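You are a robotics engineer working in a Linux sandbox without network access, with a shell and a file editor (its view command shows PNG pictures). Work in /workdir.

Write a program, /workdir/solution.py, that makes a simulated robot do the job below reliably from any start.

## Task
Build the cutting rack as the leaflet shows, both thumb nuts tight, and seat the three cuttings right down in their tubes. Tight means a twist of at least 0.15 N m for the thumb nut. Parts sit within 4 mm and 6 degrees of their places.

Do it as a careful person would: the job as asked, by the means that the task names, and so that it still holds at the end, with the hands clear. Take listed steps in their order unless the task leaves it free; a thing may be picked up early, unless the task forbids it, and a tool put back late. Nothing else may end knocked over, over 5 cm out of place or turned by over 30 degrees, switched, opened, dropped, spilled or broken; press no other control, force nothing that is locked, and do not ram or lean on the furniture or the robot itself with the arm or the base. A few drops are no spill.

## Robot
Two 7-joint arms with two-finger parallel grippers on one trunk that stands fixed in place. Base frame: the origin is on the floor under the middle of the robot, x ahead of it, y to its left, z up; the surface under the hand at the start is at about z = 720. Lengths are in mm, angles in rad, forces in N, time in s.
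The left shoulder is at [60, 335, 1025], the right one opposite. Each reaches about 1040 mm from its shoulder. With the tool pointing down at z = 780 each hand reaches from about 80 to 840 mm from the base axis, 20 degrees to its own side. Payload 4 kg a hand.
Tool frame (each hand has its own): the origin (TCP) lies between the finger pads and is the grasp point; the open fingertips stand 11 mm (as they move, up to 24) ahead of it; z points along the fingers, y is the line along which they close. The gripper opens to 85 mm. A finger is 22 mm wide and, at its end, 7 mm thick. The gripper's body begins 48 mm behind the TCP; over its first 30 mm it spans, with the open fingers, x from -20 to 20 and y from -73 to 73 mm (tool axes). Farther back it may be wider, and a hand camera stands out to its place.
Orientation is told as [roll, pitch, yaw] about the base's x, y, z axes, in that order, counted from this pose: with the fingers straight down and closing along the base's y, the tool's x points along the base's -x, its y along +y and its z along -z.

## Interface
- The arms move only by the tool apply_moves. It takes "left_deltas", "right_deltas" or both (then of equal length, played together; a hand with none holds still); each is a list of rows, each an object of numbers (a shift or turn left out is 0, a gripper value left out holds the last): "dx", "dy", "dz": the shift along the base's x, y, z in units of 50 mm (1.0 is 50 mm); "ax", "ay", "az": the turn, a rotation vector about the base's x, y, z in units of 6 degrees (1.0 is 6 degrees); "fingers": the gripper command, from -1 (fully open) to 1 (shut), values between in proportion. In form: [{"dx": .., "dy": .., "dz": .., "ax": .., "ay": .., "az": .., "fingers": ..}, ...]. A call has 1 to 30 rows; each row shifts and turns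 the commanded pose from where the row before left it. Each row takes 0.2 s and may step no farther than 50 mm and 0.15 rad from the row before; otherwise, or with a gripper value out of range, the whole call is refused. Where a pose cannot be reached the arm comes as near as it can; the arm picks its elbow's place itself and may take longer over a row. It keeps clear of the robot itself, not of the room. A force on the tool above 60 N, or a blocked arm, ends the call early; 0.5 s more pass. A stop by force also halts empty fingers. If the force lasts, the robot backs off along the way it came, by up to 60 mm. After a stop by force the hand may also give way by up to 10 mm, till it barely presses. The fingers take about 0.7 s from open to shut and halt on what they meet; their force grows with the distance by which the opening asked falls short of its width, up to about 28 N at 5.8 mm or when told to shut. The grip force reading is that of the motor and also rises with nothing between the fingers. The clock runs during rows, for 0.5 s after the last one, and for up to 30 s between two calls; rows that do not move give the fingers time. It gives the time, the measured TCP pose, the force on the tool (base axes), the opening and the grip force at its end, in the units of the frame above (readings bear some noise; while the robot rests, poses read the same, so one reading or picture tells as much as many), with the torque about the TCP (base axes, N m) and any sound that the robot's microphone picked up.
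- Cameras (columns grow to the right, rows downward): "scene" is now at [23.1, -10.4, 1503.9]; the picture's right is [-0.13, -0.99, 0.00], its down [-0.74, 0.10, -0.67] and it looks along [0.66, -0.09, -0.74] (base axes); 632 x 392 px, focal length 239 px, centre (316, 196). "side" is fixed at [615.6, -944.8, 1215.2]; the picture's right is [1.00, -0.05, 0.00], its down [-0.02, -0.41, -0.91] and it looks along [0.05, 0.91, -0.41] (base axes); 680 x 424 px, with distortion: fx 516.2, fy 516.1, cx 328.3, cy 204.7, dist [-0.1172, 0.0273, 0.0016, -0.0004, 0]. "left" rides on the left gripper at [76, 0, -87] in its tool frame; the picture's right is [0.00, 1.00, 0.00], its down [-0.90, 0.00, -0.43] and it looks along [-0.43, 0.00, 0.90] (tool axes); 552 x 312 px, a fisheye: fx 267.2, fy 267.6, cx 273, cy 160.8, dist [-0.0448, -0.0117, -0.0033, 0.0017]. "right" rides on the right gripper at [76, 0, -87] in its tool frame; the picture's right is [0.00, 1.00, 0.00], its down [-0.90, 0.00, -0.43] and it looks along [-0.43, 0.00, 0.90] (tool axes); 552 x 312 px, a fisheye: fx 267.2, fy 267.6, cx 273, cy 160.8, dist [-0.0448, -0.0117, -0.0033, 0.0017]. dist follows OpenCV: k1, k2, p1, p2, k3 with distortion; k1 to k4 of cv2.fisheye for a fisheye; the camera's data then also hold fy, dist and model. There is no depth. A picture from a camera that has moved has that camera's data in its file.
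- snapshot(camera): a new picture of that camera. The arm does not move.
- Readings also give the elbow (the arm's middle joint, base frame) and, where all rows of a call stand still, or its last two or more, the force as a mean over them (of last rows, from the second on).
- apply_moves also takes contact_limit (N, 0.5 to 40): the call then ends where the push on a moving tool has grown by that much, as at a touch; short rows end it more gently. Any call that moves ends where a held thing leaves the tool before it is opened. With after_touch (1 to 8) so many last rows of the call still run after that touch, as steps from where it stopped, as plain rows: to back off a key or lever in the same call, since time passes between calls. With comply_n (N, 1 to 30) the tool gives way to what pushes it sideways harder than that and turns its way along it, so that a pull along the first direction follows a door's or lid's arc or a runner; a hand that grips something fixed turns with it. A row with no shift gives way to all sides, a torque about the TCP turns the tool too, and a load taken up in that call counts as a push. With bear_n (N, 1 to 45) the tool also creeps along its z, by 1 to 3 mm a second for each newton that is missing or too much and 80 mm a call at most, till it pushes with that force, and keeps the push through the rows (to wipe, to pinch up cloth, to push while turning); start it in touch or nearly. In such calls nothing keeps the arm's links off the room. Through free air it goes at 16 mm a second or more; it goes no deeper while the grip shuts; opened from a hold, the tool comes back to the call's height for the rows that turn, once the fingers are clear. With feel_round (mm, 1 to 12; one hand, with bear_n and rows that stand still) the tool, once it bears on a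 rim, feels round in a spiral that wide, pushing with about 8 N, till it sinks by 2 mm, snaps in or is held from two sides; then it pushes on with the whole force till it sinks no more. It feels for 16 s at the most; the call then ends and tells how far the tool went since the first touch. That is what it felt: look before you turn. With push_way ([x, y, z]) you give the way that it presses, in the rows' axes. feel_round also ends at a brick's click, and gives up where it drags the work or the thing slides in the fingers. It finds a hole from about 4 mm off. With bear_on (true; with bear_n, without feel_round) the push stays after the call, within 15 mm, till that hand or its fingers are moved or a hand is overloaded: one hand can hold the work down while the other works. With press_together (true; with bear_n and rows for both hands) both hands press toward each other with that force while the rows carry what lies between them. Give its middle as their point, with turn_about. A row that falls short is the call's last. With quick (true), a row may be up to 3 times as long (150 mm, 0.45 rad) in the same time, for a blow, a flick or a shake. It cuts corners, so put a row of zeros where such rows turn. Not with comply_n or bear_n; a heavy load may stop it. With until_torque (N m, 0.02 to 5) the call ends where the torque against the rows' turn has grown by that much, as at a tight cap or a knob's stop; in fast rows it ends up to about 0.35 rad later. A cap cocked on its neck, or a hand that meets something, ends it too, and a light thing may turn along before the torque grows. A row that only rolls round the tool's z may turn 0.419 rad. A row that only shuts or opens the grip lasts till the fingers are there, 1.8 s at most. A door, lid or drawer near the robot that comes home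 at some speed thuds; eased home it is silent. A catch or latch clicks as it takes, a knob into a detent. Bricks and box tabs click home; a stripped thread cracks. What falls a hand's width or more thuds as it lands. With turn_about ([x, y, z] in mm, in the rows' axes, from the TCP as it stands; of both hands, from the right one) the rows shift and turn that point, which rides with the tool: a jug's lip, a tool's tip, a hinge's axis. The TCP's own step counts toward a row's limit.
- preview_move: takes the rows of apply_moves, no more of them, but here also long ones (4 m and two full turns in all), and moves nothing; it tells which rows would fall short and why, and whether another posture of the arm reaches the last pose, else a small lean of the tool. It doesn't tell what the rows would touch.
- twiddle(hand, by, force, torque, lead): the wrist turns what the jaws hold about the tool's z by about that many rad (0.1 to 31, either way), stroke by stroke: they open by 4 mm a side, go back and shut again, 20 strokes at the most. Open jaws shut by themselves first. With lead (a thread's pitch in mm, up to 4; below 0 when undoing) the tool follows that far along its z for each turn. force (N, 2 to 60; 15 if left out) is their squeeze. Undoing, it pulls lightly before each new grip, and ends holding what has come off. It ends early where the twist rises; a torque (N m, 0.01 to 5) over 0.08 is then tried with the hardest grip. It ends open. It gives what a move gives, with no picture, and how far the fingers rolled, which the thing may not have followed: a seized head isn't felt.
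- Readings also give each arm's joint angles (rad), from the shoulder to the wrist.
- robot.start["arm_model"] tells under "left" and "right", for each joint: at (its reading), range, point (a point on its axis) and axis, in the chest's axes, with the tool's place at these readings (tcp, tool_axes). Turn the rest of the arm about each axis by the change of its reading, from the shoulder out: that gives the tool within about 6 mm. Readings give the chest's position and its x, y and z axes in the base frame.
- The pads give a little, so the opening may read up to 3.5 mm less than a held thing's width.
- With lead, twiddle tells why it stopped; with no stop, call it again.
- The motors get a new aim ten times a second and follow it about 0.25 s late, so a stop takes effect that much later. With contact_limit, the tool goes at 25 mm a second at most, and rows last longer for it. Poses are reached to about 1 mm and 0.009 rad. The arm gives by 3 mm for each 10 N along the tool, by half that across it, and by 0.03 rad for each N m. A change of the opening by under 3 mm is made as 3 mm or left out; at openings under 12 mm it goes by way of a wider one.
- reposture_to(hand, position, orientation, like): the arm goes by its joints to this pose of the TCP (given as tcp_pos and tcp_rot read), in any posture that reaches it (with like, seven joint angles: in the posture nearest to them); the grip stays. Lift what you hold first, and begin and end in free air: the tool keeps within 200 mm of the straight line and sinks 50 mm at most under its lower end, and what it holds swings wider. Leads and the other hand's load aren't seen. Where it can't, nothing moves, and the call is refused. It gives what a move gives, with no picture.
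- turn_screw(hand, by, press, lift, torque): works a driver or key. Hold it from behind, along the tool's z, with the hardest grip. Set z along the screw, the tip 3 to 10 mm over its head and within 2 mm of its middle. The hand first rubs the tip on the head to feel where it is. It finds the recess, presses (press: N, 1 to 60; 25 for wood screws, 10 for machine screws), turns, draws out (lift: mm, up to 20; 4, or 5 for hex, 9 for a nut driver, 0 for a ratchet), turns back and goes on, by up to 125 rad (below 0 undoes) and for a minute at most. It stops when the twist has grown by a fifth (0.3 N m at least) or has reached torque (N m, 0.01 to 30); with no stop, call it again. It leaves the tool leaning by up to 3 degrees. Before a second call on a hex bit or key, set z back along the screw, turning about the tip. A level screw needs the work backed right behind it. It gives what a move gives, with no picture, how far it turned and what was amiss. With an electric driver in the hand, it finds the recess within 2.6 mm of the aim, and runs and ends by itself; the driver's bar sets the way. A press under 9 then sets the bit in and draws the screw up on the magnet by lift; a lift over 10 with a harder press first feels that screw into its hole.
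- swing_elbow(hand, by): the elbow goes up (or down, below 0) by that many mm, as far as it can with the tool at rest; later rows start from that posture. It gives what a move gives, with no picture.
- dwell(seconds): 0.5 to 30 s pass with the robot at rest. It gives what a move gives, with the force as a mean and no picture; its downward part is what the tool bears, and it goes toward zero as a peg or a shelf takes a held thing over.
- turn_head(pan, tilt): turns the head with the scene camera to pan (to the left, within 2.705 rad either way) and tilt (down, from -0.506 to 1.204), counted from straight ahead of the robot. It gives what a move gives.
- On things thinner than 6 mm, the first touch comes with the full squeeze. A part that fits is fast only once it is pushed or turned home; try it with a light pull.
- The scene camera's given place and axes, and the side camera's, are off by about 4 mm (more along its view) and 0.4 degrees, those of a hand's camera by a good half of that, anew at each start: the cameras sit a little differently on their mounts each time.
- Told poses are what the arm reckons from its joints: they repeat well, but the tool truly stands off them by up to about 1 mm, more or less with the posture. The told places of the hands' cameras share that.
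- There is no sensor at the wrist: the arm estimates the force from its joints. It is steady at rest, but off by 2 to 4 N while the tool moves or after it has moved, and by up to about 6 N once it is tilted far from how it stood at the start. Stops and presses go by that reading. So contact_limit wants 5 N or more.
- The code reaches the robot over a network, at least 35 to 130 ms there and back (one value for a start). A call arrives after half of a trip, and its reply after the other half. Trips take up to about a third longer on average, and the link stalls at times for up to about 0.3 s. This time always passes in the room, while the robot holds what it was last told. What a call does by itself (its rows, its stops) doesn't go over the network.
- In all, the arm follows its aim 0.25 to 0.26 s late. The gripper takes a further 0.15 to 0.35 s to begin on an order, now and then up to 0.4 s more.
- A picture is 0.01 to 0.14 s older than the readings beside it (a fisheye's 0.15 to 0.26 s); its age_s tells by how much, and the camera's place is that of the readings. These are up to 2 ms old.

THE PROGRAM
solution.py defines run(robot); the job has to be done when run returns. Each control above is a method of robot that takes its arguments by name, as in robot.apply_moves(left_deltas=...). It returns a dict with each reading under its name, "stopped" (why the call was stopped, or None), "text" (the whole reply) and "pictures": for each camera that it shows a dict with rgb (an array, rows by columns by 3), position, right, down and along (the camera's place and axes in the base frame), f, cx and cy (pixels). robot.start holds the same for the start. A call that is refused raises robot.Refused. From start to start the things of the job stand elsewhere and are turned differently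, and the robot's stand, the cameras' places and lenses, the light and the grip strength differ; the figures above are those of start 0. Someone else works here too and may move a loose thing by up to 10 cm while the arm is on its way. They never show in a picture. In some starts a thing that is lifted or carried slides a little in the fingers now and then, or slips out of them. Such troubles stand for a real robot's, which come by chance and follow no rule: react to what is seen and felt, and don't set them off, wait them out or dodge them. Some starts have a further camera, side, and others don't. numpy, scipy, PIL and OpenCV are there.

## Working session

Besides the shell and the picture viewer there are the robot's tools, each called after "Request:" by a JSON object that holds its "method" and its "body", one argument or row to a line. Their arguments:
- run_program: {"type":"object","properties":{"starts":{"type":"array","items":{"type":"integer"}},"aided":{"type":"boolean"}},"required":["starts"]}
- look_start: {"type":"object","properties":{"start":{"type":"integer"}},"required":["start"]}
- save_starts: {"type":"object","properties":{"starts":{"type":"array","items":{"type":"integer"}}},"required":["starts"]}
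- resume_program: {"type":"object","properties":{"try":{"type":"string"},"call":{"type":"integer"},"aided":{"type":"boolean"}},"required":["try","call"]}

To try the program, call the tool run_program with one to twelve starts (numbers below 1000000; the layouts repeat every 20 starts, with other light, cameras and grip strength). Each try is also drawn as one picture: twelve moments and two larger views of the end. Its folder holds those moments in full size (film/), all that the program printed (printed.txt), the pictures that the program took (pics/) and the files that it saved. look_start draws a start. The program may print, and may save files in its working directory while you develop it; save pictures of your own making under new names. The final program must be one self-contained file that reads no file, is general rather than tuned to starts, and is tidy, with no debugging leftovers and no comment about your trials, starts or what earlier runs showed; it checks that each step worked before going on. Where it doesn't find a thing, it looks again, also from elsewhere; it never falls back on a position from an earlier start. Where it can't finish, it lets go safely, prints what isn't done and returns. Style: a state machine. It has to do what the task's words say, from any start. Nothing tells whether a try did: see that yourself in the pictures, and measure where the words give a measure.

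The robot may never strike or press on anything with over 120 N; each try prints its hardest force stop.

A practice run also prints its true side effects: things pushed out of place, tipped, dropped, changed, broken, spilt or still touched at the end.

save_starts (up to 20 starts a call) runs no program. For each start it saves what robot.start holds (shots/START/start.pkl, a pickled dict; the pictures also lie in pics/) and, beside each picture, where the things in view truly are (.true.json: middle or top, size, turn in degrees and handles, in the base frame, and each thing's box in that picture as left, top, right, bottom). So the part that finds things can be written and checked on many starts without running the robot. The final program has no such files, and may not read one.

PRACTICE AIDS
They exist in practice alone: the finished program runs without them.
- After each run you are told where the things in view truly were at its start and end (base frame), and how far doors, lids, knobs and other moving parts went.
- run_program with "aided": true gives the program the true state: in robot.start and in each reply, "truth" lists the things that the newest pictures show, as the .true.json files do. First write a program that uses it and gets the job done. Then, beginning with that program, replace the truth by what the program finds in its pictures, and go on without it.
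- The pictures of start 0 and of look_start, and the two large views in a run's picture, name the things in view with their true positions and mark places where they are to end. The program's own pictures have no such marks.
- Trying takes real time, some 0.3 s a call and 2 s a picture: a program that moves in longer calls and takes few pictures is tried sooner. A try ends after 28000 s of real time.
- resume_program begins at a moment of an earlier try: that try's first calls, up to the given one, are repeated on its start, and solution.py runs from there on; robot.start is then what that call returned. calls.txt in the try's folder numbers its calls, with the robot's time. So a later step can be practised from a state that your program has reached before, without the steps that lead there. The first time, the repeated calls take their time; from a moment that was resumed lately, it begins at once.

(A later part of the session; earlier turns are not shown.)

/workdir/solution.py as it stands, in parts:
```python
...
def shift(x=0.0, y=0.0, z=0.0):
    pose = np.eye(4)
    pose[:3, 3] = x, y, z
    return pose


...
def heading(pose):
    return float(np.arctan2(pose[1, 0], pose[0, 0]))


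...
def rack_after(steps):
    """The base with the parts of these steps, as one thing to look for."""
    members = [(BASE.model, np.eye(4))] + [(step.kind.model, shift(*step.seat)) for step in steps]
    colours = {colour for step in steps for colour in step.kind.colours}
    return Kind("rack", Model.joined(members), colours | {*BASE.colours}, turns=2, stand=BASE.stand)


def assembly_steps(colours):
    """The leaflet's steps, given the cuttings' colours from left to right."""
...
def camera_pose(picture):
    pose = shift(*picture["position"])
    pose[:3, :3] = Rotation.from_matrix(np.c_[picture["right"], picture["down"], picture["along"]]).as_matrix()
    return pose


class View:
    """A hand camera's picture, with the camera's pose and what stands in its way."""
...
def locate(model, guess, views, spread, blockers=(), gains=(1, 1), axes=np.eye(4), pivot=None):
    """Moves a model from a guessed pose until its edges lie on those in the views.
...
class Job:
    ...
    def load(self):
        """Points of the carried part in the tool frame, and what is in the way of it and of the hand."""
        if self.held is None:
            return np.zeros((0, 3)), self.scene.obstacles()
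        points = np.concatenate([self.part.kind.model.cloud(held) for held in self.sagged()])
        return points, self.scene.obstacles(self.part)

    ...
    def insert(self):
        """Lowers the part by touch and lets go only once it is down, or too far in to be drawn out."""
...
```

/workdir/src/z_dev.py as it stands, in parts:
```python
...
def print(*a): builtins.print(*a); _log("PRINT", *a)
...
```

Request:
{"method": "run_program", "body": {
  "starts": [200,201,202,203,204,205,206,207,208,209,210,211],
  "aided": false
}}

```text
start 200: the program ran to its end; ended at 1032 s after 374 calls; force stops 0; side effects: none; picture: runs/046_start200/film.png
truly, at the start (base frame, mm): rack upright middle [703.0, 235.0, 777.0], turned -90.0 degrees; rack upright middle [703.0, 160.0, 777.0], turned -90.0 degrees; tube rail middle [848.0, -75.0, 749.0], turned -90.0 degrees; rooting tube middle [698.0, -290.0, 778.0], turned -90.0 degrees; rooting tube middle [698.0, -359.0, 778.0], turned -90.0 degrees; rooting tube middle [698.0, -428.0, 778.0], turned -90.0 degrees; ivy cutting middle [612.0, -363.0, 779.0], turned -90.0 degrees; nerve plant cutting middle [613.0, -432.0, 775.0], turned -90.0 degrees; peperomia cutting middle [615.0, -296.0, 780.0], turned -90.0 degrees; thumb nut middle [608.0, 235.0, 739.0], turned -90.0 degrees; thumb nut middle [608.0, 160.0, 739.0], turned -90.0 degrees; cutting rack base middle [718.0, -75.0, 742.0], turned -90.0 degrees; cutting rack board middle [728.0, -75.0, 749.0], turned -90.0 degrees
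truly, at the end (base frame, mm): rack upright middle [719.0, 15.0, 783.0], turned -92.0 degrees; rack upright middle [718.0, -165.0, 783.0], turned -91.0 degrees; tube rail middle [718.0, -76.0, 815.0], turned -90.0 degrees; rooting tube middle [719.0, -30.0, 793.0], turned -75.0 degrees; rooting tube middle [719.0, -76.0, 793.0], turned -60.0 degrees; rooting tube middle [719.0, -121.0, 793.0], turned -60.0 degrees; ivy cutting middle [718.0, -27.0, 839.0], turned -94.0 degrees; nerve plant cutting middle [718.0, -74.0, 835.0], turned -89.0 degrees; peperomia cutting middle [721.0, -121.0, 840.0], turned -65.0 degrees; thumb nut middle [719.0, 15.0, 827.0], turned -130.0 degrees; thumb nut middle [718.0, -165.0, 827.0], turned -119.0 degrees
right thumb nut: stands up to 0.33 N m
left thumb nut: stands up to 0.23 N m
The rack is built, both nuts are tight and the cuttings are seated.

start 201: the program ran to its end; ended at 1030 s after 369 calls; force stops 0; side effects: none; picture: runs/046_start201/film.png
truly, at the start (base frame, mm): rack upright middle [703.0, 235.0, 777.0], turned -90.0 degrees; rack upright middle [703.0, 160.0, 777.0], turned -90.0 degrees; tube rail middle [848.0, -75.0, 749.0], turned -90.0 degrees; rooting tube middle [698.0, -290.0, 778.0], turned -90.0 degrees; rooting tube middle [698.0, -359.0, 778.0], turned -90.0 degrees; rooting tube middle [698.0, -428.0, 778.0], turned -90.0 degrees; ivy cutting middle [612.0, -363.0, 779.0], turned -90.0 degrees; nerve plant cutting middle [613.0, -432.0, 775.0], turned -90.0 degrees; peperomia cutting middle [615.0, -296.0, 780.0], turned -90.0 degrees; thumb nut middle [608.0, 235.0, 739.0], turned -90.0 degrees; thumb nut middle [608.0, 160.0, 739.0], turned -90.0 degrees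; cutting rack base middle [718.0, -75.0, 742.0], turned -90.0 degrees
truly, at the end (base frame, mm): rack upright middle [718.0, 15.0, 783.0], turned -91.0 degrees; rack upright middle [718.0, -164.0, 783.0], turned -91.0 degrees; tube rail middle [718.0, -75.0, 815.0], turned -90.0 degrees; rooting tube middle [719.0, -28.0, 793.0], turned -75.0 degrees; rooting tube middle [719.0, -74.0, 793.0], turned -60.0 degrees; rooting tube middle [719.0, -120.0, 793.0], turned -59.0 degrees; ivy cutting middle [717.0, -27.0, 839.0], turned -88.0 degrees; nerve plant cutting middle [718.0, -73.0, 835.0], turned -90.0 degrees; peperomia cutting middle [721.0, -120.0, 840.0], turned -71.0 degrees; thumb nut middle [718.0, 15.0, 827.0], turned -125.0 degrees; thumb nut middle [718.0, -164.0, 827.0], turned -148.0 degrees
right thumb nut: the part slipped out of the fingers
right thumb nut: stands up to 0.23 N m
left thumb nut: stands up to 0.32 N m
The rack is built, both nuts are tight and the cuttings are seated.

start 202: the program ran to its end; ended at 1496 s after 559 calls; force stops 0; side effects: none; picture: runs/046_start202/film.png
truly, at the start (base frame, mm): rack upright middle [703.0, 235.0, 777.0], turned -90.0 degrees; rack upright middle [703.0, 160.0, 777.0], turned -90.0 degrees; tube rail middle [848.0, -75.0, 749.0], turned -90.0 degrees; rooting tube middle [698.0, -290.0, 778.0], turned -90.0 degrees; rooting tube middle [698.0, -359.0, 778.0], turned -90.0 degrees; rooting tube middle [698.0, -428.0, 778.0], turned -90.0 degrees; ivy cutting middle [612.0, -362.0, 779.0], turned -90.0 degrees; nerve plant cutting middle [613.0, -432.0, 775.0], turned -90.0 degrees; peperomia cutting middle [615.0, -295.0, 780.0], turned -90.0 degrees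; thumb nut middle [608.0, 235.0, 739.0], turned -90.0 degrees; thumb nut middle [608.0, 160.0, 739.0], turned -90.0 degrees; cutting rack base middle [718.0, -75.0, 742.0], turned -90.0 degrees; cutting rack board middle [728.0, -75.0, 749.0], turned -90.0 degrees
truly, at the end (base frame, mm): rack upright middle [716.0, 17.0, 783.0], turned -92.0 degrees; rack upright middle [714.0, -162.0, 783.0], turned -92.0 degrees; tube rail middle [715.0, -73.0, 815.0], turned -90.0 degrees; rooting tube middle [716.0, -27.0, 793.0], turned -76.0 degrees; rooting tube middle [716.0, -73.0, 793.0], turned -61.0 degrees; rooting tube middle [715.0, -119.0, 793.0], turned -89.0 degrees; ivy cutting middle [715.0, -25.0, 839.0], turned -93.0 degrees; nerve plant cutting middle [715.0, -73.0, 835.0], turned -90.0 degrees; peperomia cutting middle [717.0, -118.0, 840.0], turned -48.0 degrees; thumb nut middle [716.0, 17.0, 827.0], turned -130.0 degrees; thumb nut middle [714.0, -162.0, 827.0], turned -130.0 degrees
right thumb nut: stands up to 0.23 N m
left thumb nut: the fingers shut at 0.0 mm
left thumb nut: stands up to 0.19 N m
yellow cutting: the part slipped out of the fingers
yellow cutting: the part lies a little differently
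yellow cutting: the fingers shut at 30.9 mm
yellow cutting: there is no room to take hold of the part
The rack is built, both nuts are tight and the cuttings are seated.

start 203: the program ran to its end; ended at 965 s after 339 calls; force stops 0; side effects: none; picture: runs/046_start203/film.png
truly, at the start (base frame, mm): rack upright middle [703.0, 235.0, 777.0], turned -90.0 degrees; rack upright middle [703.0, 160.0, 777.0], turned -90.0 degrees; tube rail middle [848.0, -75.0, 749.0], turned -90.0 degrees; rooting tube middle [698.0, -290.0, 778.0], turned -90.0 degrees; rooting tube middle [698.0, -359.0, 778.0], turned -90.0 degrees; rooting tube middle [698.0, -428.0, 778.0], turned -90.0 degrees; ivy cutting middle [612.0, -363.0, 779.0], turned -90.0 degrees; nerve plant cutting middle [613.0, -432.0, 775.0], turned -90.0 degrees; peperomia cutting middle [615.0, -296.0, 780.0], turned -90.0 degrees; thumb nut middle [608.0, 235.0, 739.0], turned -90.0 degrees; thumb nut middle [608.0, 160.0, 739.0], turned -90.0 degrees; cutting rack base middle [718.0, -75.0, 742.0], turned -90.0 degrees; cutting rack board middle [728.0, -75.0, 749.0], turned -90.0 degrees
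truly, at the end (base frame, mm): rack upright middle [718.0, 14.0, 783.0], turned -91.0 degrees; rack upright middle [719.0, -165.0, 783.0], turned -91.0 degrees; tube rail middle [719.0, -76.0, 815.0], turned -89.0 degrees; rooting tube middle [718.0, -29.0, 793.0], turned -74.0 degrees; rooting tube middle [718.0, -75.0, 793.0], turned -58.0 degrees; rooting tube middle [719.0, -122.0, 793.0], turned -60.0 degrees; ivy cutting middle [717.0, -28.0, 839.0], turned -92.0 degrees; nerve plant cutting middle [718.0, -75.0, 835.0], turned -89.0 degrees; peperomia cutting middle [721.0, -122.0, 840.0], turned -70.0 degrees; thumb nut middle [718.0, 14.0, 827.0], turned -129.0 degrees; thumb nut middle [719.0, -165.0, 827.0], turned -117.0 degrees
right thumb nut: stands up to 0.26 N m
left thumb nut: stands up to 0.41 N m
The rack is built, both nuts are tight and the cuttings are seated.

start 204: the program ran to its end; ended at 1010 s after 366 calls; force stops 0; side effects: none; picture: runs/046_start204/film.png
truly, at the start (base frame, mm): rack upright middle [703.0, 235.0, 777.0], turned -90.0 degrees; rack upright middle [703.0, 160.0, 777.0], turned -90.0 degrees; tube rail middle [848.0, -75.0, 749.0], turned -90.0 degrees; rooting tube middle [698.0, -290.0, 778.0], turned -90.0 degrees; rooting tube middle [698.0, -359.0, 778.0], turned -90.0 degrees; rooting tube middle [698.0, -428.0, 778.0], turned -90.0 degrees; ivy cutting middle [612.0, -363.0, 779.0], turned -90.0 degrees; nerve plant cutting middle [613.0, -432.0, 775.0], turned -90.0 degrees; peperomia cutting middle [615.0, -296.0, 780.0], turned -90.0 degrees; thumb nut middle [608.0, 235.0, 739.0], turned -90.0 degrees; thumb nut middle [608.0, 160.0, 739.0], turned -90.0 degrees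; cutting rack base middle [718.0, -75.0, 742.0], turned -90.0 degrees; cutting rack board middle [728.0, -75.0, 749.0], turned -90.0 degrees
truly, at the end (base frame, mm): rack upright middle [718.0, 15.0, 783.0], turned -91.0 degrees; rack upright middle [718.0, -164.0, 783.0], turned -91.0 degrees; tube rail middle [718.0, -75.0, 815.0], turned -90.0 degrees; rooting tube middle [718.0, -29.0, 793.0], turned -74.0 degrees; rooting tube middle [718.0, -75.0, 793.0], turned -60.0 degrees; rooting tube middle [719.0, -120.0, 793.0], turned -60.0 degrees; ivy cutting middle [718.0, -28.0, 839.0], turned -92.0 degrees; nerve plant cutting middle [718.0, -73.0, 835.0], turned -90.0 degrees; peperomia cutting middle [721.0, -120.0, 840.0], turned -64.0 degrees; thumb nut middle [718.0, 15.0, 827.0], turned -118.0 degrees; thumb nut middle [718.0, -164.0, 827.0], turned -132.0 degrees
right thumb nut: stands up to 0.29 N m
left thumb nut: the part is not where it was seen
left thumb nut: stands up to 0.37 N m
The rack is built, both nuts are tight and the cuttings are seated.

start 205: the program ran to its end; ended at 978 s after 341 calls; force stops 0; side effects: none; picture: runs/046_start205/film.png
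truly, at the start (base frame, mm): rack upright middle [703.0, 235.0, 777.0], turned -90.0 degrees; rack upright middle [703.0, 160.0, 777.0], turned -90.0 degrees; tube rail middle [848.0, -75.0, 749.0], turned -90.0 degrees; rooting tube middle [698.0, -290.0, 778.0], turned -90.0 degrees; rooting tube middle [698.0, -359.0, 778.0], turned -90.0 degrees; rooting tube middle [698.0, -428.0, 778.0], turned -90.0 degrees; ivy cutting middle [612.0, -363.0, 779.0], turned -90.0 degrees; nerve plant cutting middle [613.0, -432.0, 775.0], turned -90.0 degrees; peperomia cutting middle [615.0, -296.0, 780.0], turned -90.0 degrees; thumb nut middle [608.0, 235.0, 739.0], turned -90.0 degrees; thumb nut middle [608.0, 160.0, 739.0], turned -90.0 degrees; cutting rack base middle [718.0, -75.0, 742.0], turned -90.0 degrees; cutting rack board middle [728.0, -75.0, 749.0], turned -90.0 degrees
truly, at the end (base frame, mm): rack upright middle [718.0, 15.0, 783.0], turned -92.0 degrees; rack upright middle [718.0, -165.0, 783.0], turned -91.0 degrees; tube rail middle [718.0, -75.0, 815.0], turned -90.0 degrees; rooting tube middle [719.0, -29.0, 793.0], turned -75.0 degrees; rooting tube middle [718.0, -75.0, 793.0], turned -60.0 degrees; rooting tube middle [719.0, -121.0, 793.0], turned -60.0 degrees; ivy cutting middle [718.0, -27.0, 839.0], turned -91.0 degrees; nerve plant cutting middle [718.0, -74.0, 835.0], turned -89.0 degrees; peperomia cutting middle [720.0, -121.0, 840.0], turned -64.0 degrees; thumb nut middle [718.0, 15.0, 827.0], turned -139.0 degrees; thumb nut middle [718.0, -165.0, 827.0], turned -124.0 degrees
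right thumb nut: stands up to 0.31 N m
left thumb nut: stands up to 0.25 N m
The rack is built, both nuts are tight and the cuttings are seated.

start 206: the program ran to its end; ended at 1022 s after 359 calls; force stops 0; side effects: none; picture: runs/046_start206/film.png
truly, at the start (base frame, mm): rack upright middle [703.0, 235.0, 777.0], turned -90.0 degrees; rack upright middle [703.0, 160.0, 777.0], turned -90.0 degrees; tube rail middle [848.0, -75.0, 749.0], turned -90.0 degrees; rooting tube middle [698.0, -290.0, 778.0], turned -90.0 degrees; rooting tube middle [698.0, -359.0, 778.0], turned -90.0 degrees; rooting tube middle [698.0, -428.0, 778.0], turned -90.0 degrees; ivy cutting middle [612.0, -363.0, 779.0], turned -90.0 degrees; nerve plant cutting middle [613.0, -432.0, 775.0], turned -90.0 degrees; peperomia cutting middle [615.0, -296.0, 780.0], turned -90.0 degrees; thumb nut middle [608.0, 235.0, 739.0], turned -90.0 degrees; thumb nut middle [608.0, 160.0, 739.0], turned -90.0 degrees; cutting rack base middle [718.0, -75.0, 742.0], turned -90.0 degrees; cutting rack board middle [728.0, -75.0, 749.0], turned -90.0 degrees
truly, at the end (base frame, mm): rack upright middle [718.0, 14.0, 783.0], turned -91.0 degrees; rack upright middle [718.0, -165.0, 783.0], turned -91.0 degrees; tube rail middle [718.0, -75.0, 815.0], turned -89.0 degrees; rooting tube middle [718.0, -29.0, 793.0], turned -75.0 degrees; rooting tube middle [718.0, -75.0, 793.0], turned -60.0 degrees; rooting tube middle [719.0, -121.0, 793.0], turned -59.0 degrees; ivy cutting middle [717.0, -27.0, 839.0], turned -90.0 degrees; nerve plant cutting middle [718.0, -73.0, 835.0], turned -88.0 degrees; peperomia cutting middle [721.0, -120.0, 840.0], turned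 -68.0 degrees; thumb nut middle [718.0, 14.0, 827.0], turned -134.0 degrees; thumb nut middle [718.0, -165.0, 827.0], turned -117.0 degrees
right thumb nut: stands up to 0.30 N m
left thumb nut: stands up to 0.33 N m
The rack is built, both nuts are tight and the cuttings are seated.

start 207: the program ran to its end; ended at 1052 s after 377 calls; force stops 0; side effects: none; picture: runs/046_start207/film.png
truly, at the start (base frame, mm): rack upright middle [703.0, 235.0, 777.0], turned -90.0 degrees; rack upright middle [703.0, 160.0, 777.0], turned -90.0 degrees; tube rail middle [848.0, -75.0, 749.0], turned -90.0 degrees; rooting tube middle [698.0, -290.0, 778.0], turned -90.0 degrees; rooting tube middle [698.0, -359.0, 778.0], turned -90.0 degrees; rooting tube middle [698.0, -428.0, 778.0], turned -90.0 degrees; ivy cutting middle [612.0, -363.0, 779.0], turned -90.0 degrees; nerve plant cutting middle [613.0, -432.0, 775.0], turned -90.0 degrees; peperomia cutting middle [615.0, -296.0, 780.0], turned -90.0 degrees; thumb nut middle [608.0, 235.0, 739.0], turned -90.0 degrees; thumb nut middle [608.0, 160.0, 739.0], turned -90.0 degrees; cutting rack base middle [718.0, -75.0, 742.0], turned -90.0 degrees; cutting rack board middle [728.0, -75.0, 749.0], turned -90.0 degrees
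truly, at the end (base frame, mm): rack upright middle [719.0, 15.0, 783.0], turned -92.0 degrees; rack upright middle [718.0, -165.0, 783.0], turned -91.0 degrees; tube rail middle [718.0, -75.0, 815.0], turned -90.0 degrees; rooting tube middle [719.0, -30.0, 793.0], turned -75.0 degrees; rooting tube middle [719.0, -75.0, 793.0], turned -60.0 degrees; rooting tube middle [719.0, -121.0, 793.0], turned -60.0 degrees; ivy cutting middle [719.0, -28.0, 839.0], turned -91.0 degrees; nerve plant cutting middle [719.0, -74.0, 835.0], turned -89.0 degrees; peperomia cutting middle [721.0, -121.0, 840.0], turned -66.0 degrees; thumb nut middle [719.0, 15.0, 827.0], turned -132.0 degrees; thumb nut middle [718.0, -165.0, 827.0], turned -115.0 degrees
right thumb nut: stands up to 0.21 N m
left thumb nut: stands up to 0.25 N m
The rack is built, both nuts are tight and the cuttings are seated.

start 208: the program ran to its end; ended at 1204 s after 442 calls; force stops 0; side effects: none; picture: runs/046_start208/film.png
truly, at the start (base frame, mm): rack upright middle [703.0, 235.0, 777.0], turned -90.0 degrees; rack upright middle [703.0, 160.0, 777.0], turned -90.0 degrees; tube rail middle [848.0, -75.0, 749.0], turned -90.0 degrees; rooting tube middle [698.0, -290.0, 778.0], turned -90.0 degrees; rooting tube middle [698.0, -359.0, 778.0], turned -90.0 degrees; rooting tube middle [698.0, -428.0, 778.0], turned -90.0 degrees; ivy cutting middle [612.0, -363.0, 779.0], turned -90.0 degrees; nerve plant cutting middle [613.0, -432.0, 775.0], turned -90.0 degrees; peperomia cutting middle [615.0, -296.0, 780.0], turned -90.0 degrees; thumb nut middle [608.0, 235.0, 739.0], turned -90.0 degrees; thumb nut middle [608.0, 160.0, 739.0], turned -90.0 degrees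; cutting rack base middle [718.0, -75.0, 742.0], turned -90.0 degrees; cutting rack board middle [728.0, -75.0, 749.0], turned -90.0 degrees
truly, at the end (base frame, mm): rack upright middle [719.0, 14.0, 783.0], turned -92.0 degrees; rack upright middle [718.0, -166.0, 783.0], turned -92.0 degrees; tube rail middle [718.0, -76.0, 815.0], turned -90.0 degrees; rooting tube middle [719.0, -31.0, 793.0], turned -75.0 degrees; rooting tube middle [718.0, -77.0, 793.0], turned -60.0 degrees; rooting tube middle [719.0, -122.0, 793.0], turned -58.0 degrees; ivy cutting middle [717.0, -28.0, 839.0], turned -90.0 degrees; nerve plant cutting middle [718.0, -75.0, 835.0], turned -88.0 degrees; peperomia cutting middle [720.0, -122.0, 840.0], turned -72.0 degrees; thumb nut middle [719.0, 14.0, 827.0], turned -139.0 degrees; thumb nut middle [718.0, -166.0, 827.0], turned -116.0 degrees
right thumb nut: stands up to 0.38 N m
left thumb nut: stands up to 0.24 N m
The rack is built, both nuts are tight and the cuttings are seated.

start 209: the program ran to its end; ended at 1066 s after 396 calls; force stops 0; side effects: none; picture: runs/046_start209/film.png
truly, at the start (base frame, mm): rack upright middle [703.0, 235.0, 777.0], turned -90.0 degrees; rack upright middle [703.0, 160.0, 777.0], turned -90.0 degrees; tube rail middle [848.0, -75.0, 749.0], turned -90.0 degrees; rooting tube middle [698.0, -290.0, 778.0], turned -90.0 degrees; rooting tube middle [698.0, -359.0, 778.0], turned -90.0 degrees; rooting tube middle [698.0, -428.0, 778.0], turned -90.0 degrees; ivy cutting middle [612.0, -362.0, 779.0], turned -90.0 degrees; nerve plant cutting middle [613.0, -432.0, 775.0], turned -90.0 degrees; peperomia cutting middle [615.0, -295.0, 780.0],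 turned -90.0 degrees; thumb nut middle [608.0, 235.0, 739.0], turned -90.0 degrees; thumb nut middle [608.0, 160.0, 739.0], turned -90.0 degrees; cutting rack base middle [718.0, -75.0, 742.0], turned -90.0 degrees; cutting rack board middle [728.0, -75.0, 749.0], turned -90.0 degrees
truly, at the end (base frame, mm): rack upright middle [718.0, 15.0, 783.0], turned -91.0 degrees; rack upright middle [718.0, -164.0, 783.0], turned -91.0 degrees; tube rail middle [718.0, -74.0, 815.0], turned -90.0 degrees; rooting tube middle [718.0, -28.0, 793.0], turned -77.0 degrees; rooting tube middle [719.0, -74.0, 793.0], turned -60.0 degrees; rooting tube middle [719.0, -120.0, 793.0], turned -60.0 degrees; ivy cutting middle [718.0, -27.0, 839.0], turned -92.0 degrees; nerve plant cutting middle [718.0, -73.0, 835.0], turned -90.0 degrees; peperomia cutting middle [722.0, -119.0, 840.0], turned -67.0 degrees; thumb nut middle [718.0, 15.0, 827.0], turned -101.0 degrees; thumb nut middle [718.0, -164.0, 827.0], turned -130.0 degrees
right thumb nut: the part slipped out of the fingers
right thumb nut: stands up to 0.37 N m
left thumb nut: the part is not where it was seen
left thumb nut: stands up to 0.40 N m
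The rack is built, both nuts are tight and the cuttings are seated.

start 210: the program ran to its end; ended at 962 s after 348 calls; force stops 0; side effects: none; picture: runs/046_start210/film.png
truly, at the start (base frame, mm): rack upright middle [703.0, 235.0, 777.0], turned -90.0 degrees; rack upright middle [703.0, 160.0, 777.0], turned -90.0 degrees; tube rail middle [848.0, -75.0, 749.0], turned -90.0 degrees; rooting tube middle [698.0, -290.0, 778.0], turned -90.0 degrees; rooting tube middle [698.0, -359.0, 778.0], turned -90.0 degrees; rooting tube middle [698.0, -428.0, 778.0], turned -90.0 degrees; ivy cutting middle [612.0, -362.0, 779.0], turned -90.0 degrees; nerve plant cutting middle [613.0, -432.0, 775.0], turned -90.0 degrees; peperomia cutting middle [615.0, -295.0, 780.0], turned -90.0 degrees; thumb nut middle [608.0, 235.0, 739.0], turned -90.0 degrees; thumb nut middle [608.0, 160.0, 739.0], turned -90.0 degrees; cutting rack base middle [718.0, -75.0, 742.0], turned -90.0 degrees; cutting rack board middle [728.0, -75.0, 749.0], turned -90.0 degrees
truly, at the end (base frame, mm): rack upright middle [719.0, 16.0, 783.0], turned -92.0 degrees; rack upright middle [718.0, -164.0, 783.0], turned -91.0 degrees; tube rail middle [719.0, -75.0, 815.0], turned -90.0 degrees; rooting tube middle [719.0, -29.0, 793.0], turned -75.0 degrees; rooting tube middle [718.0, -75.0, 793.0], turned -59.0 degrees; rooting tube middle [719.0, -120.0, 793.0], turned -61.0 degrees; ivy cutting middle [718.0, -27.0, 839.0], turned -90.0 degrees; nerve plant cutting middle [718.0, -73.0, 835.0], turned -91.0 degrees; peperomia cutting middle [721.0, -119.0, 840.0], turned -69.0 degrees; thumb nut middle [719.0, 16.0, 827.0], turned -132.0 degrees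; thumb nut middle [718.0, -164.0, 827.0], turned -133.0 degrees
right thumb nut: stands up to 0.28 N m
left thumb nut: stands up to 0.22 N m
The rack is built, both nuts are tight and the cuttings are seated.

start 211: the program ran to its end; ended at 961 s after 322 calls; force stops 0; side effects: none; picture: runs/046_start211/film.png
truly, at the start (base frame, mm): rack upright middle [703.0, 235.0, 777.0], turned -90.0 degrees; rack upright middle [703.0, 160.0, 777.0], turned -90.0 degrees; tube rail middle [848.0, -75.0, 749.0], turned -90.0 degrees; rooting tube middle [698.0, -290.0, 778.0], turned -90.0 degrees; rooting tube middle [698.0, -359.0, 778.0], turned -90.0 degrees; rooting tube middle [698.0, -428.0, 778.0], turned -90.0 degrees; ivy cutting middle [612.0, -363.0, 779.0], turned -90.0 degrees; nerve plant cutting middle [613.0, -432.0, 775.0], turned -90.0 degrees; peperomia cutting middle [615.0, -296.0, 780.0], turned -90.0 degrees; thumb nut middle [608.0, 235.0, 739.0], turned -90.0 degrees; thumb nut middle [608.0, 160.0, 739.0], turned -90.0 degrees; cutting rack base middle [718.0, -75.0, 742.0], turned -90.0 degrees; cutting rack board middle [728.0, -75.0, 749.0], turned -90.0 degrees
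truly, at the end (base frame, mm): rack upright middle [718.0, 14.0, 783.0], turned -91.0 degrees; rack upright middle [719.0, -165.0, 783.0], turned -91.0 degrees; tube rail middle [718.0, -76.0, 815.0], turned -90.0 degrees; rooting tube middle [718.0, -29.0, 793.0], turned -74.0 degrees; rooting tube middle [718.0, -76.0, 793.0], turned -60.0 degrees; rooting tube middle [719.0, -121.0, 793.0], turned -59.0 degrees; ivy cutting middle [717.0, -27.0, 839.0], turned -89.0 degrees; nerve plant cutting middle [718.0, -74.0, 835.0], turned -89.0 degrees; peperomia cutting middle [721.0, -121.0, 840.0], turned -67.0 degrees; thumb nut middle [718.0, 14.0, 827.0], turned -136.0 degrees; thumb nut middle [719.0, -165.0, 827.0], turned -139.0 degrees
right thumb nut: stands up to 0.43 N m
left thumb nut: stands up to 0.42 N m
The rack is built, both nuts are tight and the cuttings are seated.
```

View /workdir/runs/046_start202/film.png

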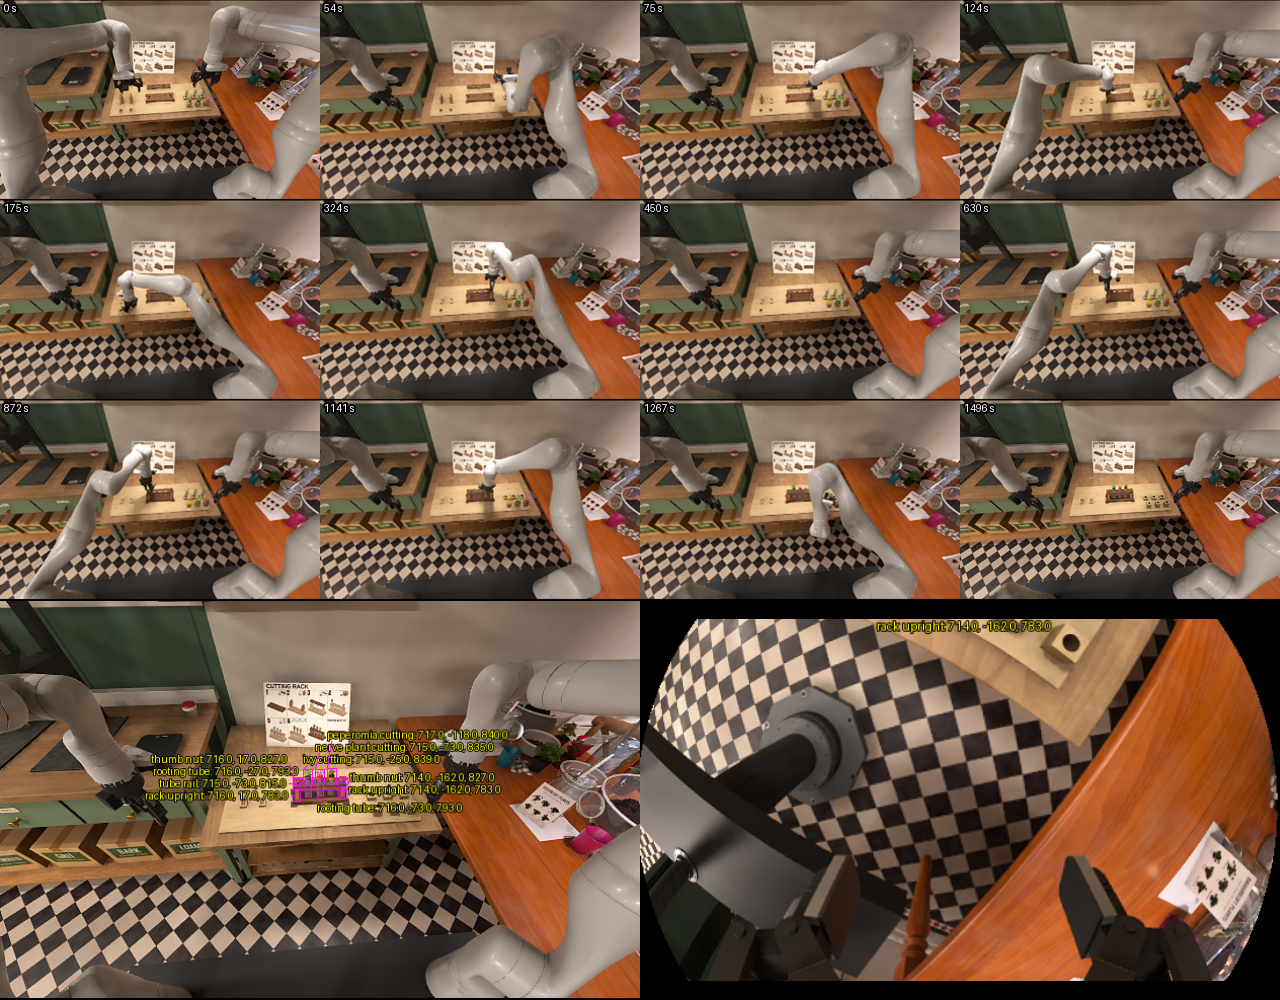

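```bash
cd /workdir; cp solution.py old/solution_046.py; cp -r src old/src_046; ls runs/046_start202 runs/046_start202/film; head -c 1500 runs/046_start202/calls.txt; grep -c . runs/046_start202/calls.txt
```

```text
runs/046_start202:
calls.txt
film
film.png
pics
printed.txt
solution.py

runs/046_start202/film:
00_0s.png
01_54s.png
02_75s.png
03_124s.png
04_175s.png
05_324s.png
06_450s.png
07_630s.png
08_872s.png
09_1141s.png
10_1267s.png
11_1496s.png
1 0.1 s snapshot
2 7.6 s reposture_to
3 7.8 s snapshot
4 14.9 s reposture_to
5 15.0 s preview_move
6 18.1 s apply_moves
7 18.2 s snapshot
8 18.3 s preview_move
9 21.6 s apply_moves
10 21.7 s snapshot
11 26.0 s apply_moves
12 27.4 s reposture_to
13 27.5 s preview_move
14 30.8 s apply_moves
15 30.9 s snapshot
16 45.4 s apply_moves
17 46.4 s reposture_to
18 54.5 s reposture_to
19 54.6 s preview_move
20 57.6 s apply_moves
21 57.8 s snapshot
22 58.0 s preview_move
23 59.5 s apply_moves
24 59.6 s preview_move
25 63.7 s apply_moves
26 63.8 s snapshot
27 64.9 s apply_moves
28 68.1 s apply_moves
29 70.1 s apply_moves
30 70.2 s preview_move
31 74.4 s apply_moves
32 74.5 s snapshot
33 75.1 s preview_move
34 76.8 s apply_moves
35 76.9 s snapshot
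36 78.5 s apply_moves
37 81.6 s apply_moves
38 81.7 s snapshot
39 83.8 s apply_moves
40 85.2 s apply_moves
41 85.3 s snapshot
42 89.9 s apply_moves
43 104.8 s reposture_to
44 104.9 s preview_move
45 106.5 s apply_moves
46 106.7 s preview_move
47 110.5 s apply_moves
48 110.6 s snapshot
49 111.7 s apply_moves
50 115.0 s apply_moves
51 116.9 s apply_moves
52 117.0 s preview_move
53 120.5 s apply_moves
54 120.6 s snapshot
55 121.1 s preview_move
56 122.7 s apply_moves
57 122.9 s snapshot
58 124.5 s apply_moves
59 127.5 s apply_moves
60 127.6 s snapshot
61 129.3 s apply_moves
62 130.9 s apply_moves
63 131.1 s snapshot
64 136.7 s apply_moves
65 137.8 s reposture_to
66 137.9 s preview_move
67 139.4 s apply_moves
68 139.6 s preview_move
69 145.0 s apply_559
```

```bash
cd /workdir; ls runs/046_start202/pics | tail -30 | tr '\n' ' '; echo; ls runs/046_start203/pics | tail -6 | tr '\n' ' '; python3 - <<'E'
import glob,cv2,numpy as np
a=sorted(glob.glob('/workdir/runs/046_start202/pics/*.png'))[-2:]; b=sorted(glob.glob('/workdir/runs/046_start203/pics/*.png'))[-2:]
print(a,b)
im=[cv2.imread(f) for f in a+b]
cv2.imwrite('/tmp/v.png',np.vstack([np.hstack(im[:2]),np.hstack(im[2:])]))
E
```

```text
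517_right.json 517_right.png 532_left.json 532_left.png 554_right.json 554_right.png 557_right.json 557_right.png 563_left.json 563_left.png 568_right.json 568_right.png 571_right.json 571_right.png 574_right.json 574_right.png 584_right.json 584_right.png 592_right.json 592_right.png 595_right.json 595_right.png 599_right.json 599_right.png 602_right.json 602_right.png 607_right.json 607_right.png 610_right.json 610_right.png 
371_right.json 371_right.png 377_right.json 377_right.png 380_right.json 380_right.png ['/workdir/runs/046_start202/pics/607_right.png', '/workdir/runs/046_start202/pics/610_right.png'] ['/workdir/runs/046_start203/pics/377_right.png', '/workdir/runs/046_start203/pics/380_right.png']
```

View /tmp/v.png

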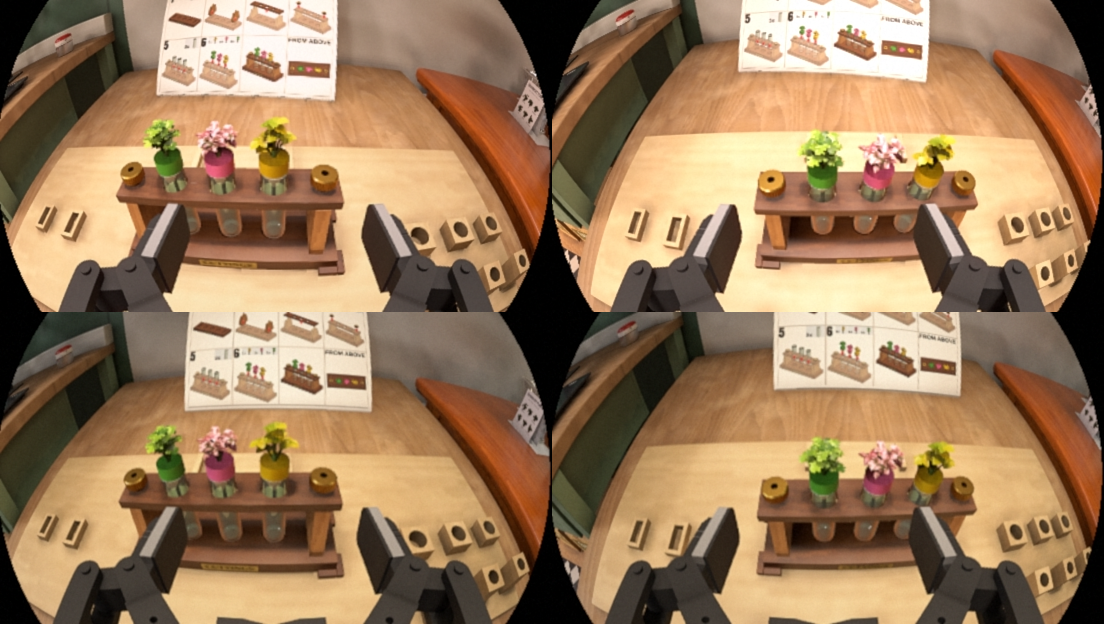

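```bash
cd /workdir; cat runs/046_start202/pics/607_right.json | head -c 900; echo; cat > /tmp/m202.py <<'E'
import sys,glob,json,cv2,numpy as np
sys.path.insert(0,'/workdir')
from solution import *
run=sys.argv[1]
for f in sorted(glob.glob(f'/workdir/runs/{run}/pics/*.png'))[int(sys.argv[2]):]:
    d=json.load(open(f[:-4]+'.json')); 
    if 'position' not in d: d=list(d.values())[0]
    d['rgb']=cv2.imread(f)[...,::-1].copy()
    try: v=View(d,camera_pose(d))
    except Exception as e: print(f,e,list(d)); break
    steps=assembly_steps(['green','pink','yellow'])[:3]
    p,s=locate(rack_after(steps).model,shift(718,-75,752),[v],(4,4,1.5,.003,.003,.02),pivot=np.array([718,-75,752.]))
    print(f[-13:],np.round(p[:3,3],1),round(np.degrees(heading(p)),1),round(s,2),np.round(v.eye))
E
python3 /tmp/m202.py 046_start202 -30; python3 /tmp/m202.py 046_start203 -4
```

```text
{"position": [549.9, -119.6, 988.8], "right": [0.0045, -1.0, 0.0026], "down": [-0.6536, -0.0049, -0.7568], "along": [0.7568, 0.0019, -0.6536], "f": 267.2, "cx": 273.0, "cy": 160.8, "fy": 267.6, "dist": [-0.0448, -0.0117, -0.0033, 0.0017], "model": "fisheye", "age_s": 0.179}
415_right.png [718.  -76.5 753.6] -0.1 0.56 [735. -66. 963.]
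418_right.png [717.8 -76.  752.6] -0.0 0.54 [ 716.  -77. 1000.]
423_right.png [717.2 -74.8 753.2] -0.4 0.74 [ 694. -428.  986.]
429_right.png [717.1 -75.4 753.2] -0.1 0.55 [ 735. -121. 1057.]
434_right.png [717.1 -75.5 753.2] 0.0 0.64 [ 738. -121.  962.]
437_right.png [717.3 -75.6 752.8] -0.1 0.59 [ 716. -121.  999.]
447_right.png [716.9 -74.7 752.6] -0.3 0.8 [ 470. -401.  871.]
457_right.png [717.7 -75.9 751.9] 0.1 0.42 [618. -55. 997.]
460_right.png [718.2 -75.6 751.5] 0.2 0.37 [618. -54. 928.]
463_right.png [718.3 -75.5 751.7] 0.1 0.52 [574. -66. 926.]
476_right.png [716.6 -74.7 752.1] -0.3 0.77 [ 473. -471.  877.]
485_right.png [717.9 -83.3 751.9] 1.3 0.29 [ 622. -101. 1002.]
488_right.png [718.1 -75.8 751.2] 0.1 0.38 [ 622. -104.  932.]
491_right.png [717.7 -75.5 751.8] 0.1 0.49 [ 578. -116.  932.]
502_right.png [716.5 -74.6 752.1] -0.5 0.81 [ 470. -255.  870.]
517_right.png [713.1 -72.5 752.3] -1.1 0.8 [ 489. -220.  877.]
/532_left.png [713.1 -70.9 753.8] -0.9 0.79 [ 537. -163.  867.]
554_right.png [714.2 -72.9 752.7] -0.6 0.72 [ 602. -326. 1077.]
557_right.png [714.2 -73.4 752.9] -0.4 0.74 [ 602.  -76. 1077.]
/563_left.png [716.5 -72.8 752.8] -0.8 0.68 [ 602.  174. 1077.]
568_right.png [713.1 -73.9 753.6] -0.7 0.77 [ 592. -382.  962.]
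571_right.png [713.4 -73.4 752.6] -0.6 0.7 [ 575. -268.  960.]
574_right.png [713.6 -73.5 752.7] -0.5 0.72 [ 591. -202.  962.]
584_right.png [713.8 -73.7 752.1] -0.7 0.78 [ 480. -363.  874.]
592_right.png [714.2 -74.5 752. ] -0.3 0.31 [ 613. -149. 1003.]
595_right.png [714.4 -74.1 751.6] -0.4 0.36 [ 593. -148.  981.]
599_right.png [714.2 -74.9 752.3] -0.3 0.46 [ 603. -146.  912.]
602_right.png [714.1 -73.6 751.4] -0.5 0.55 [ 560. -157.  906.]
607_right.png [714.  -72.9 752.1] -0.4 0.66 [ 550. -120.  989.]
610_right.png [714.2 -73.1 752.7] -0.4 0.65 [ 580.  -30. 1018.]
368_right.png [724.2 -70.8 751.9] 0.6 0.41 [ 613. -151.  910.]
371_right.png [722.3 -74.1 754.1] 0.2 0.54 [ 569. -162.  903.]
377_right.png [723.3 -74.1 752.1] 0.2 0.66 [ 550. -121.  988.]
380_right.png [723.6 -74.5 751.7] 0.5 0.63 [ 581.  -30. 1018.]
```

```bash
cd /workdir; sed -n 445,505p runs/046_start202/calls.txt | cut -c1-60 | tr '\n' ';'; cat runs/046_start202/printed.txt; python3 - <<'E'
import glob,cv2,numpy as np
fs=[f for f in sorted(glob.glob('/workdir/runs/046_start202/pics/*.png')) if 500<=int(f.split('/')[-1][:3])<=572]
print([f[-13:] for f in fs])
im=[cv2.putText(cv2.imread(f),f[-13:-4],(5,20),0,0.6,(255,255,255),2) for f in fs]
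im=[im[i] for i in (0,1,2,3,6,7)]
cv2.imwrite('/tmp/v.png',np.vstack([np.hstack(im[i:i+2]) for i in (0,2,4)]))
E
```

```text
445 1237.2 s reposture_to;446 1237.3 s preview_move;447 1238.5 s apply_moves;448 1238.7 s preview_move;449 1240.3 s apply_moves;450 1242.0 s apply_moves;451 1243.7 s apply_moves;452 1243.8 s snapshot;453 1244.9 s apply_moves;454 1248.1 s apply_moves;455 1250.0 s apply_moves;456 1251.2 s apply_moves;457 1253.1 s apply_moves;458 1254.7 s apply_moves;459 1256.2 s apply_moves;460 1258.0 s reposture_to;461 1258.1 s preview_move;462 1259.7 s apply_moves;463 1259.8 s preview_move;464 1261.5 s apply_moves;465 1263.3 s apply_moves;466 1264.7 s apply_moves;467 1264.8 s snapshot;468 1266.7 s apply_moves;469 1268.5 s apply_moves;470 1269.9 s apply_moves;471 1278.0 s reposture_to;472 1286.0 s reposture_to;473 1286.2 s preview_move;474 1287.4 s apply_moves;475 1287.5 s preview_move;476 1289.2 s apply_moves;477 1290.8 s apply_moves;478 1292.4 s apply_moves;479 1294.1 s apply_moves;480 1295.7 s apply_moves;481 1295.8 s snapshot;482 1296.9 s apply_moves;483 1300.1 s apply_moves;484 1302.0 s apply_moves;485 1303.6 s apply_moves;486 1305.2 s apply_moves;487 1324.8 s apply_moves;488 1326.6 s apply_moves;489 1328.2 s apply_moves;490 1330.6 s apply_moves;491 1332.2 s apply_moves;492 1342.0 s reposture_to;493 1343.5 s apply_moves;494 1343.6 s preview_move;495 1346.6 s apply_moves;496 1349.7 s apply_moves;497 1352.1 s apply_moves;498 1353.5 s apply_moves;499 1355.3 s apply_moves;500 1355.5 s preview_move;501 1357.5 s apply_moves;502 1357.7 s snapshot;503 1357.8 s preview_move;504 1361.2 s apply_moves;505 1361.4 s snapshot;right thumb nut: stands up to 0.23 N m
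left thumb nut: the fingers shut at 0.0 mm
left thumb nut: stands up to 0.19 N m
yellow cutting: the part slipped out of the fingers
yellow cutting: the part lies a little differently
yellow cutting: the fingers shut at 30.9 mm
yellow cutting: there is no room to take hold of the part
The rack is built, both nuts are tight and the cuttings are seated.
['502_right.png', '517_right.png', '/532_left.png', '554_right.png', '557_right.png', '/563_left.png', '568_right.png', '571_right.png']
```

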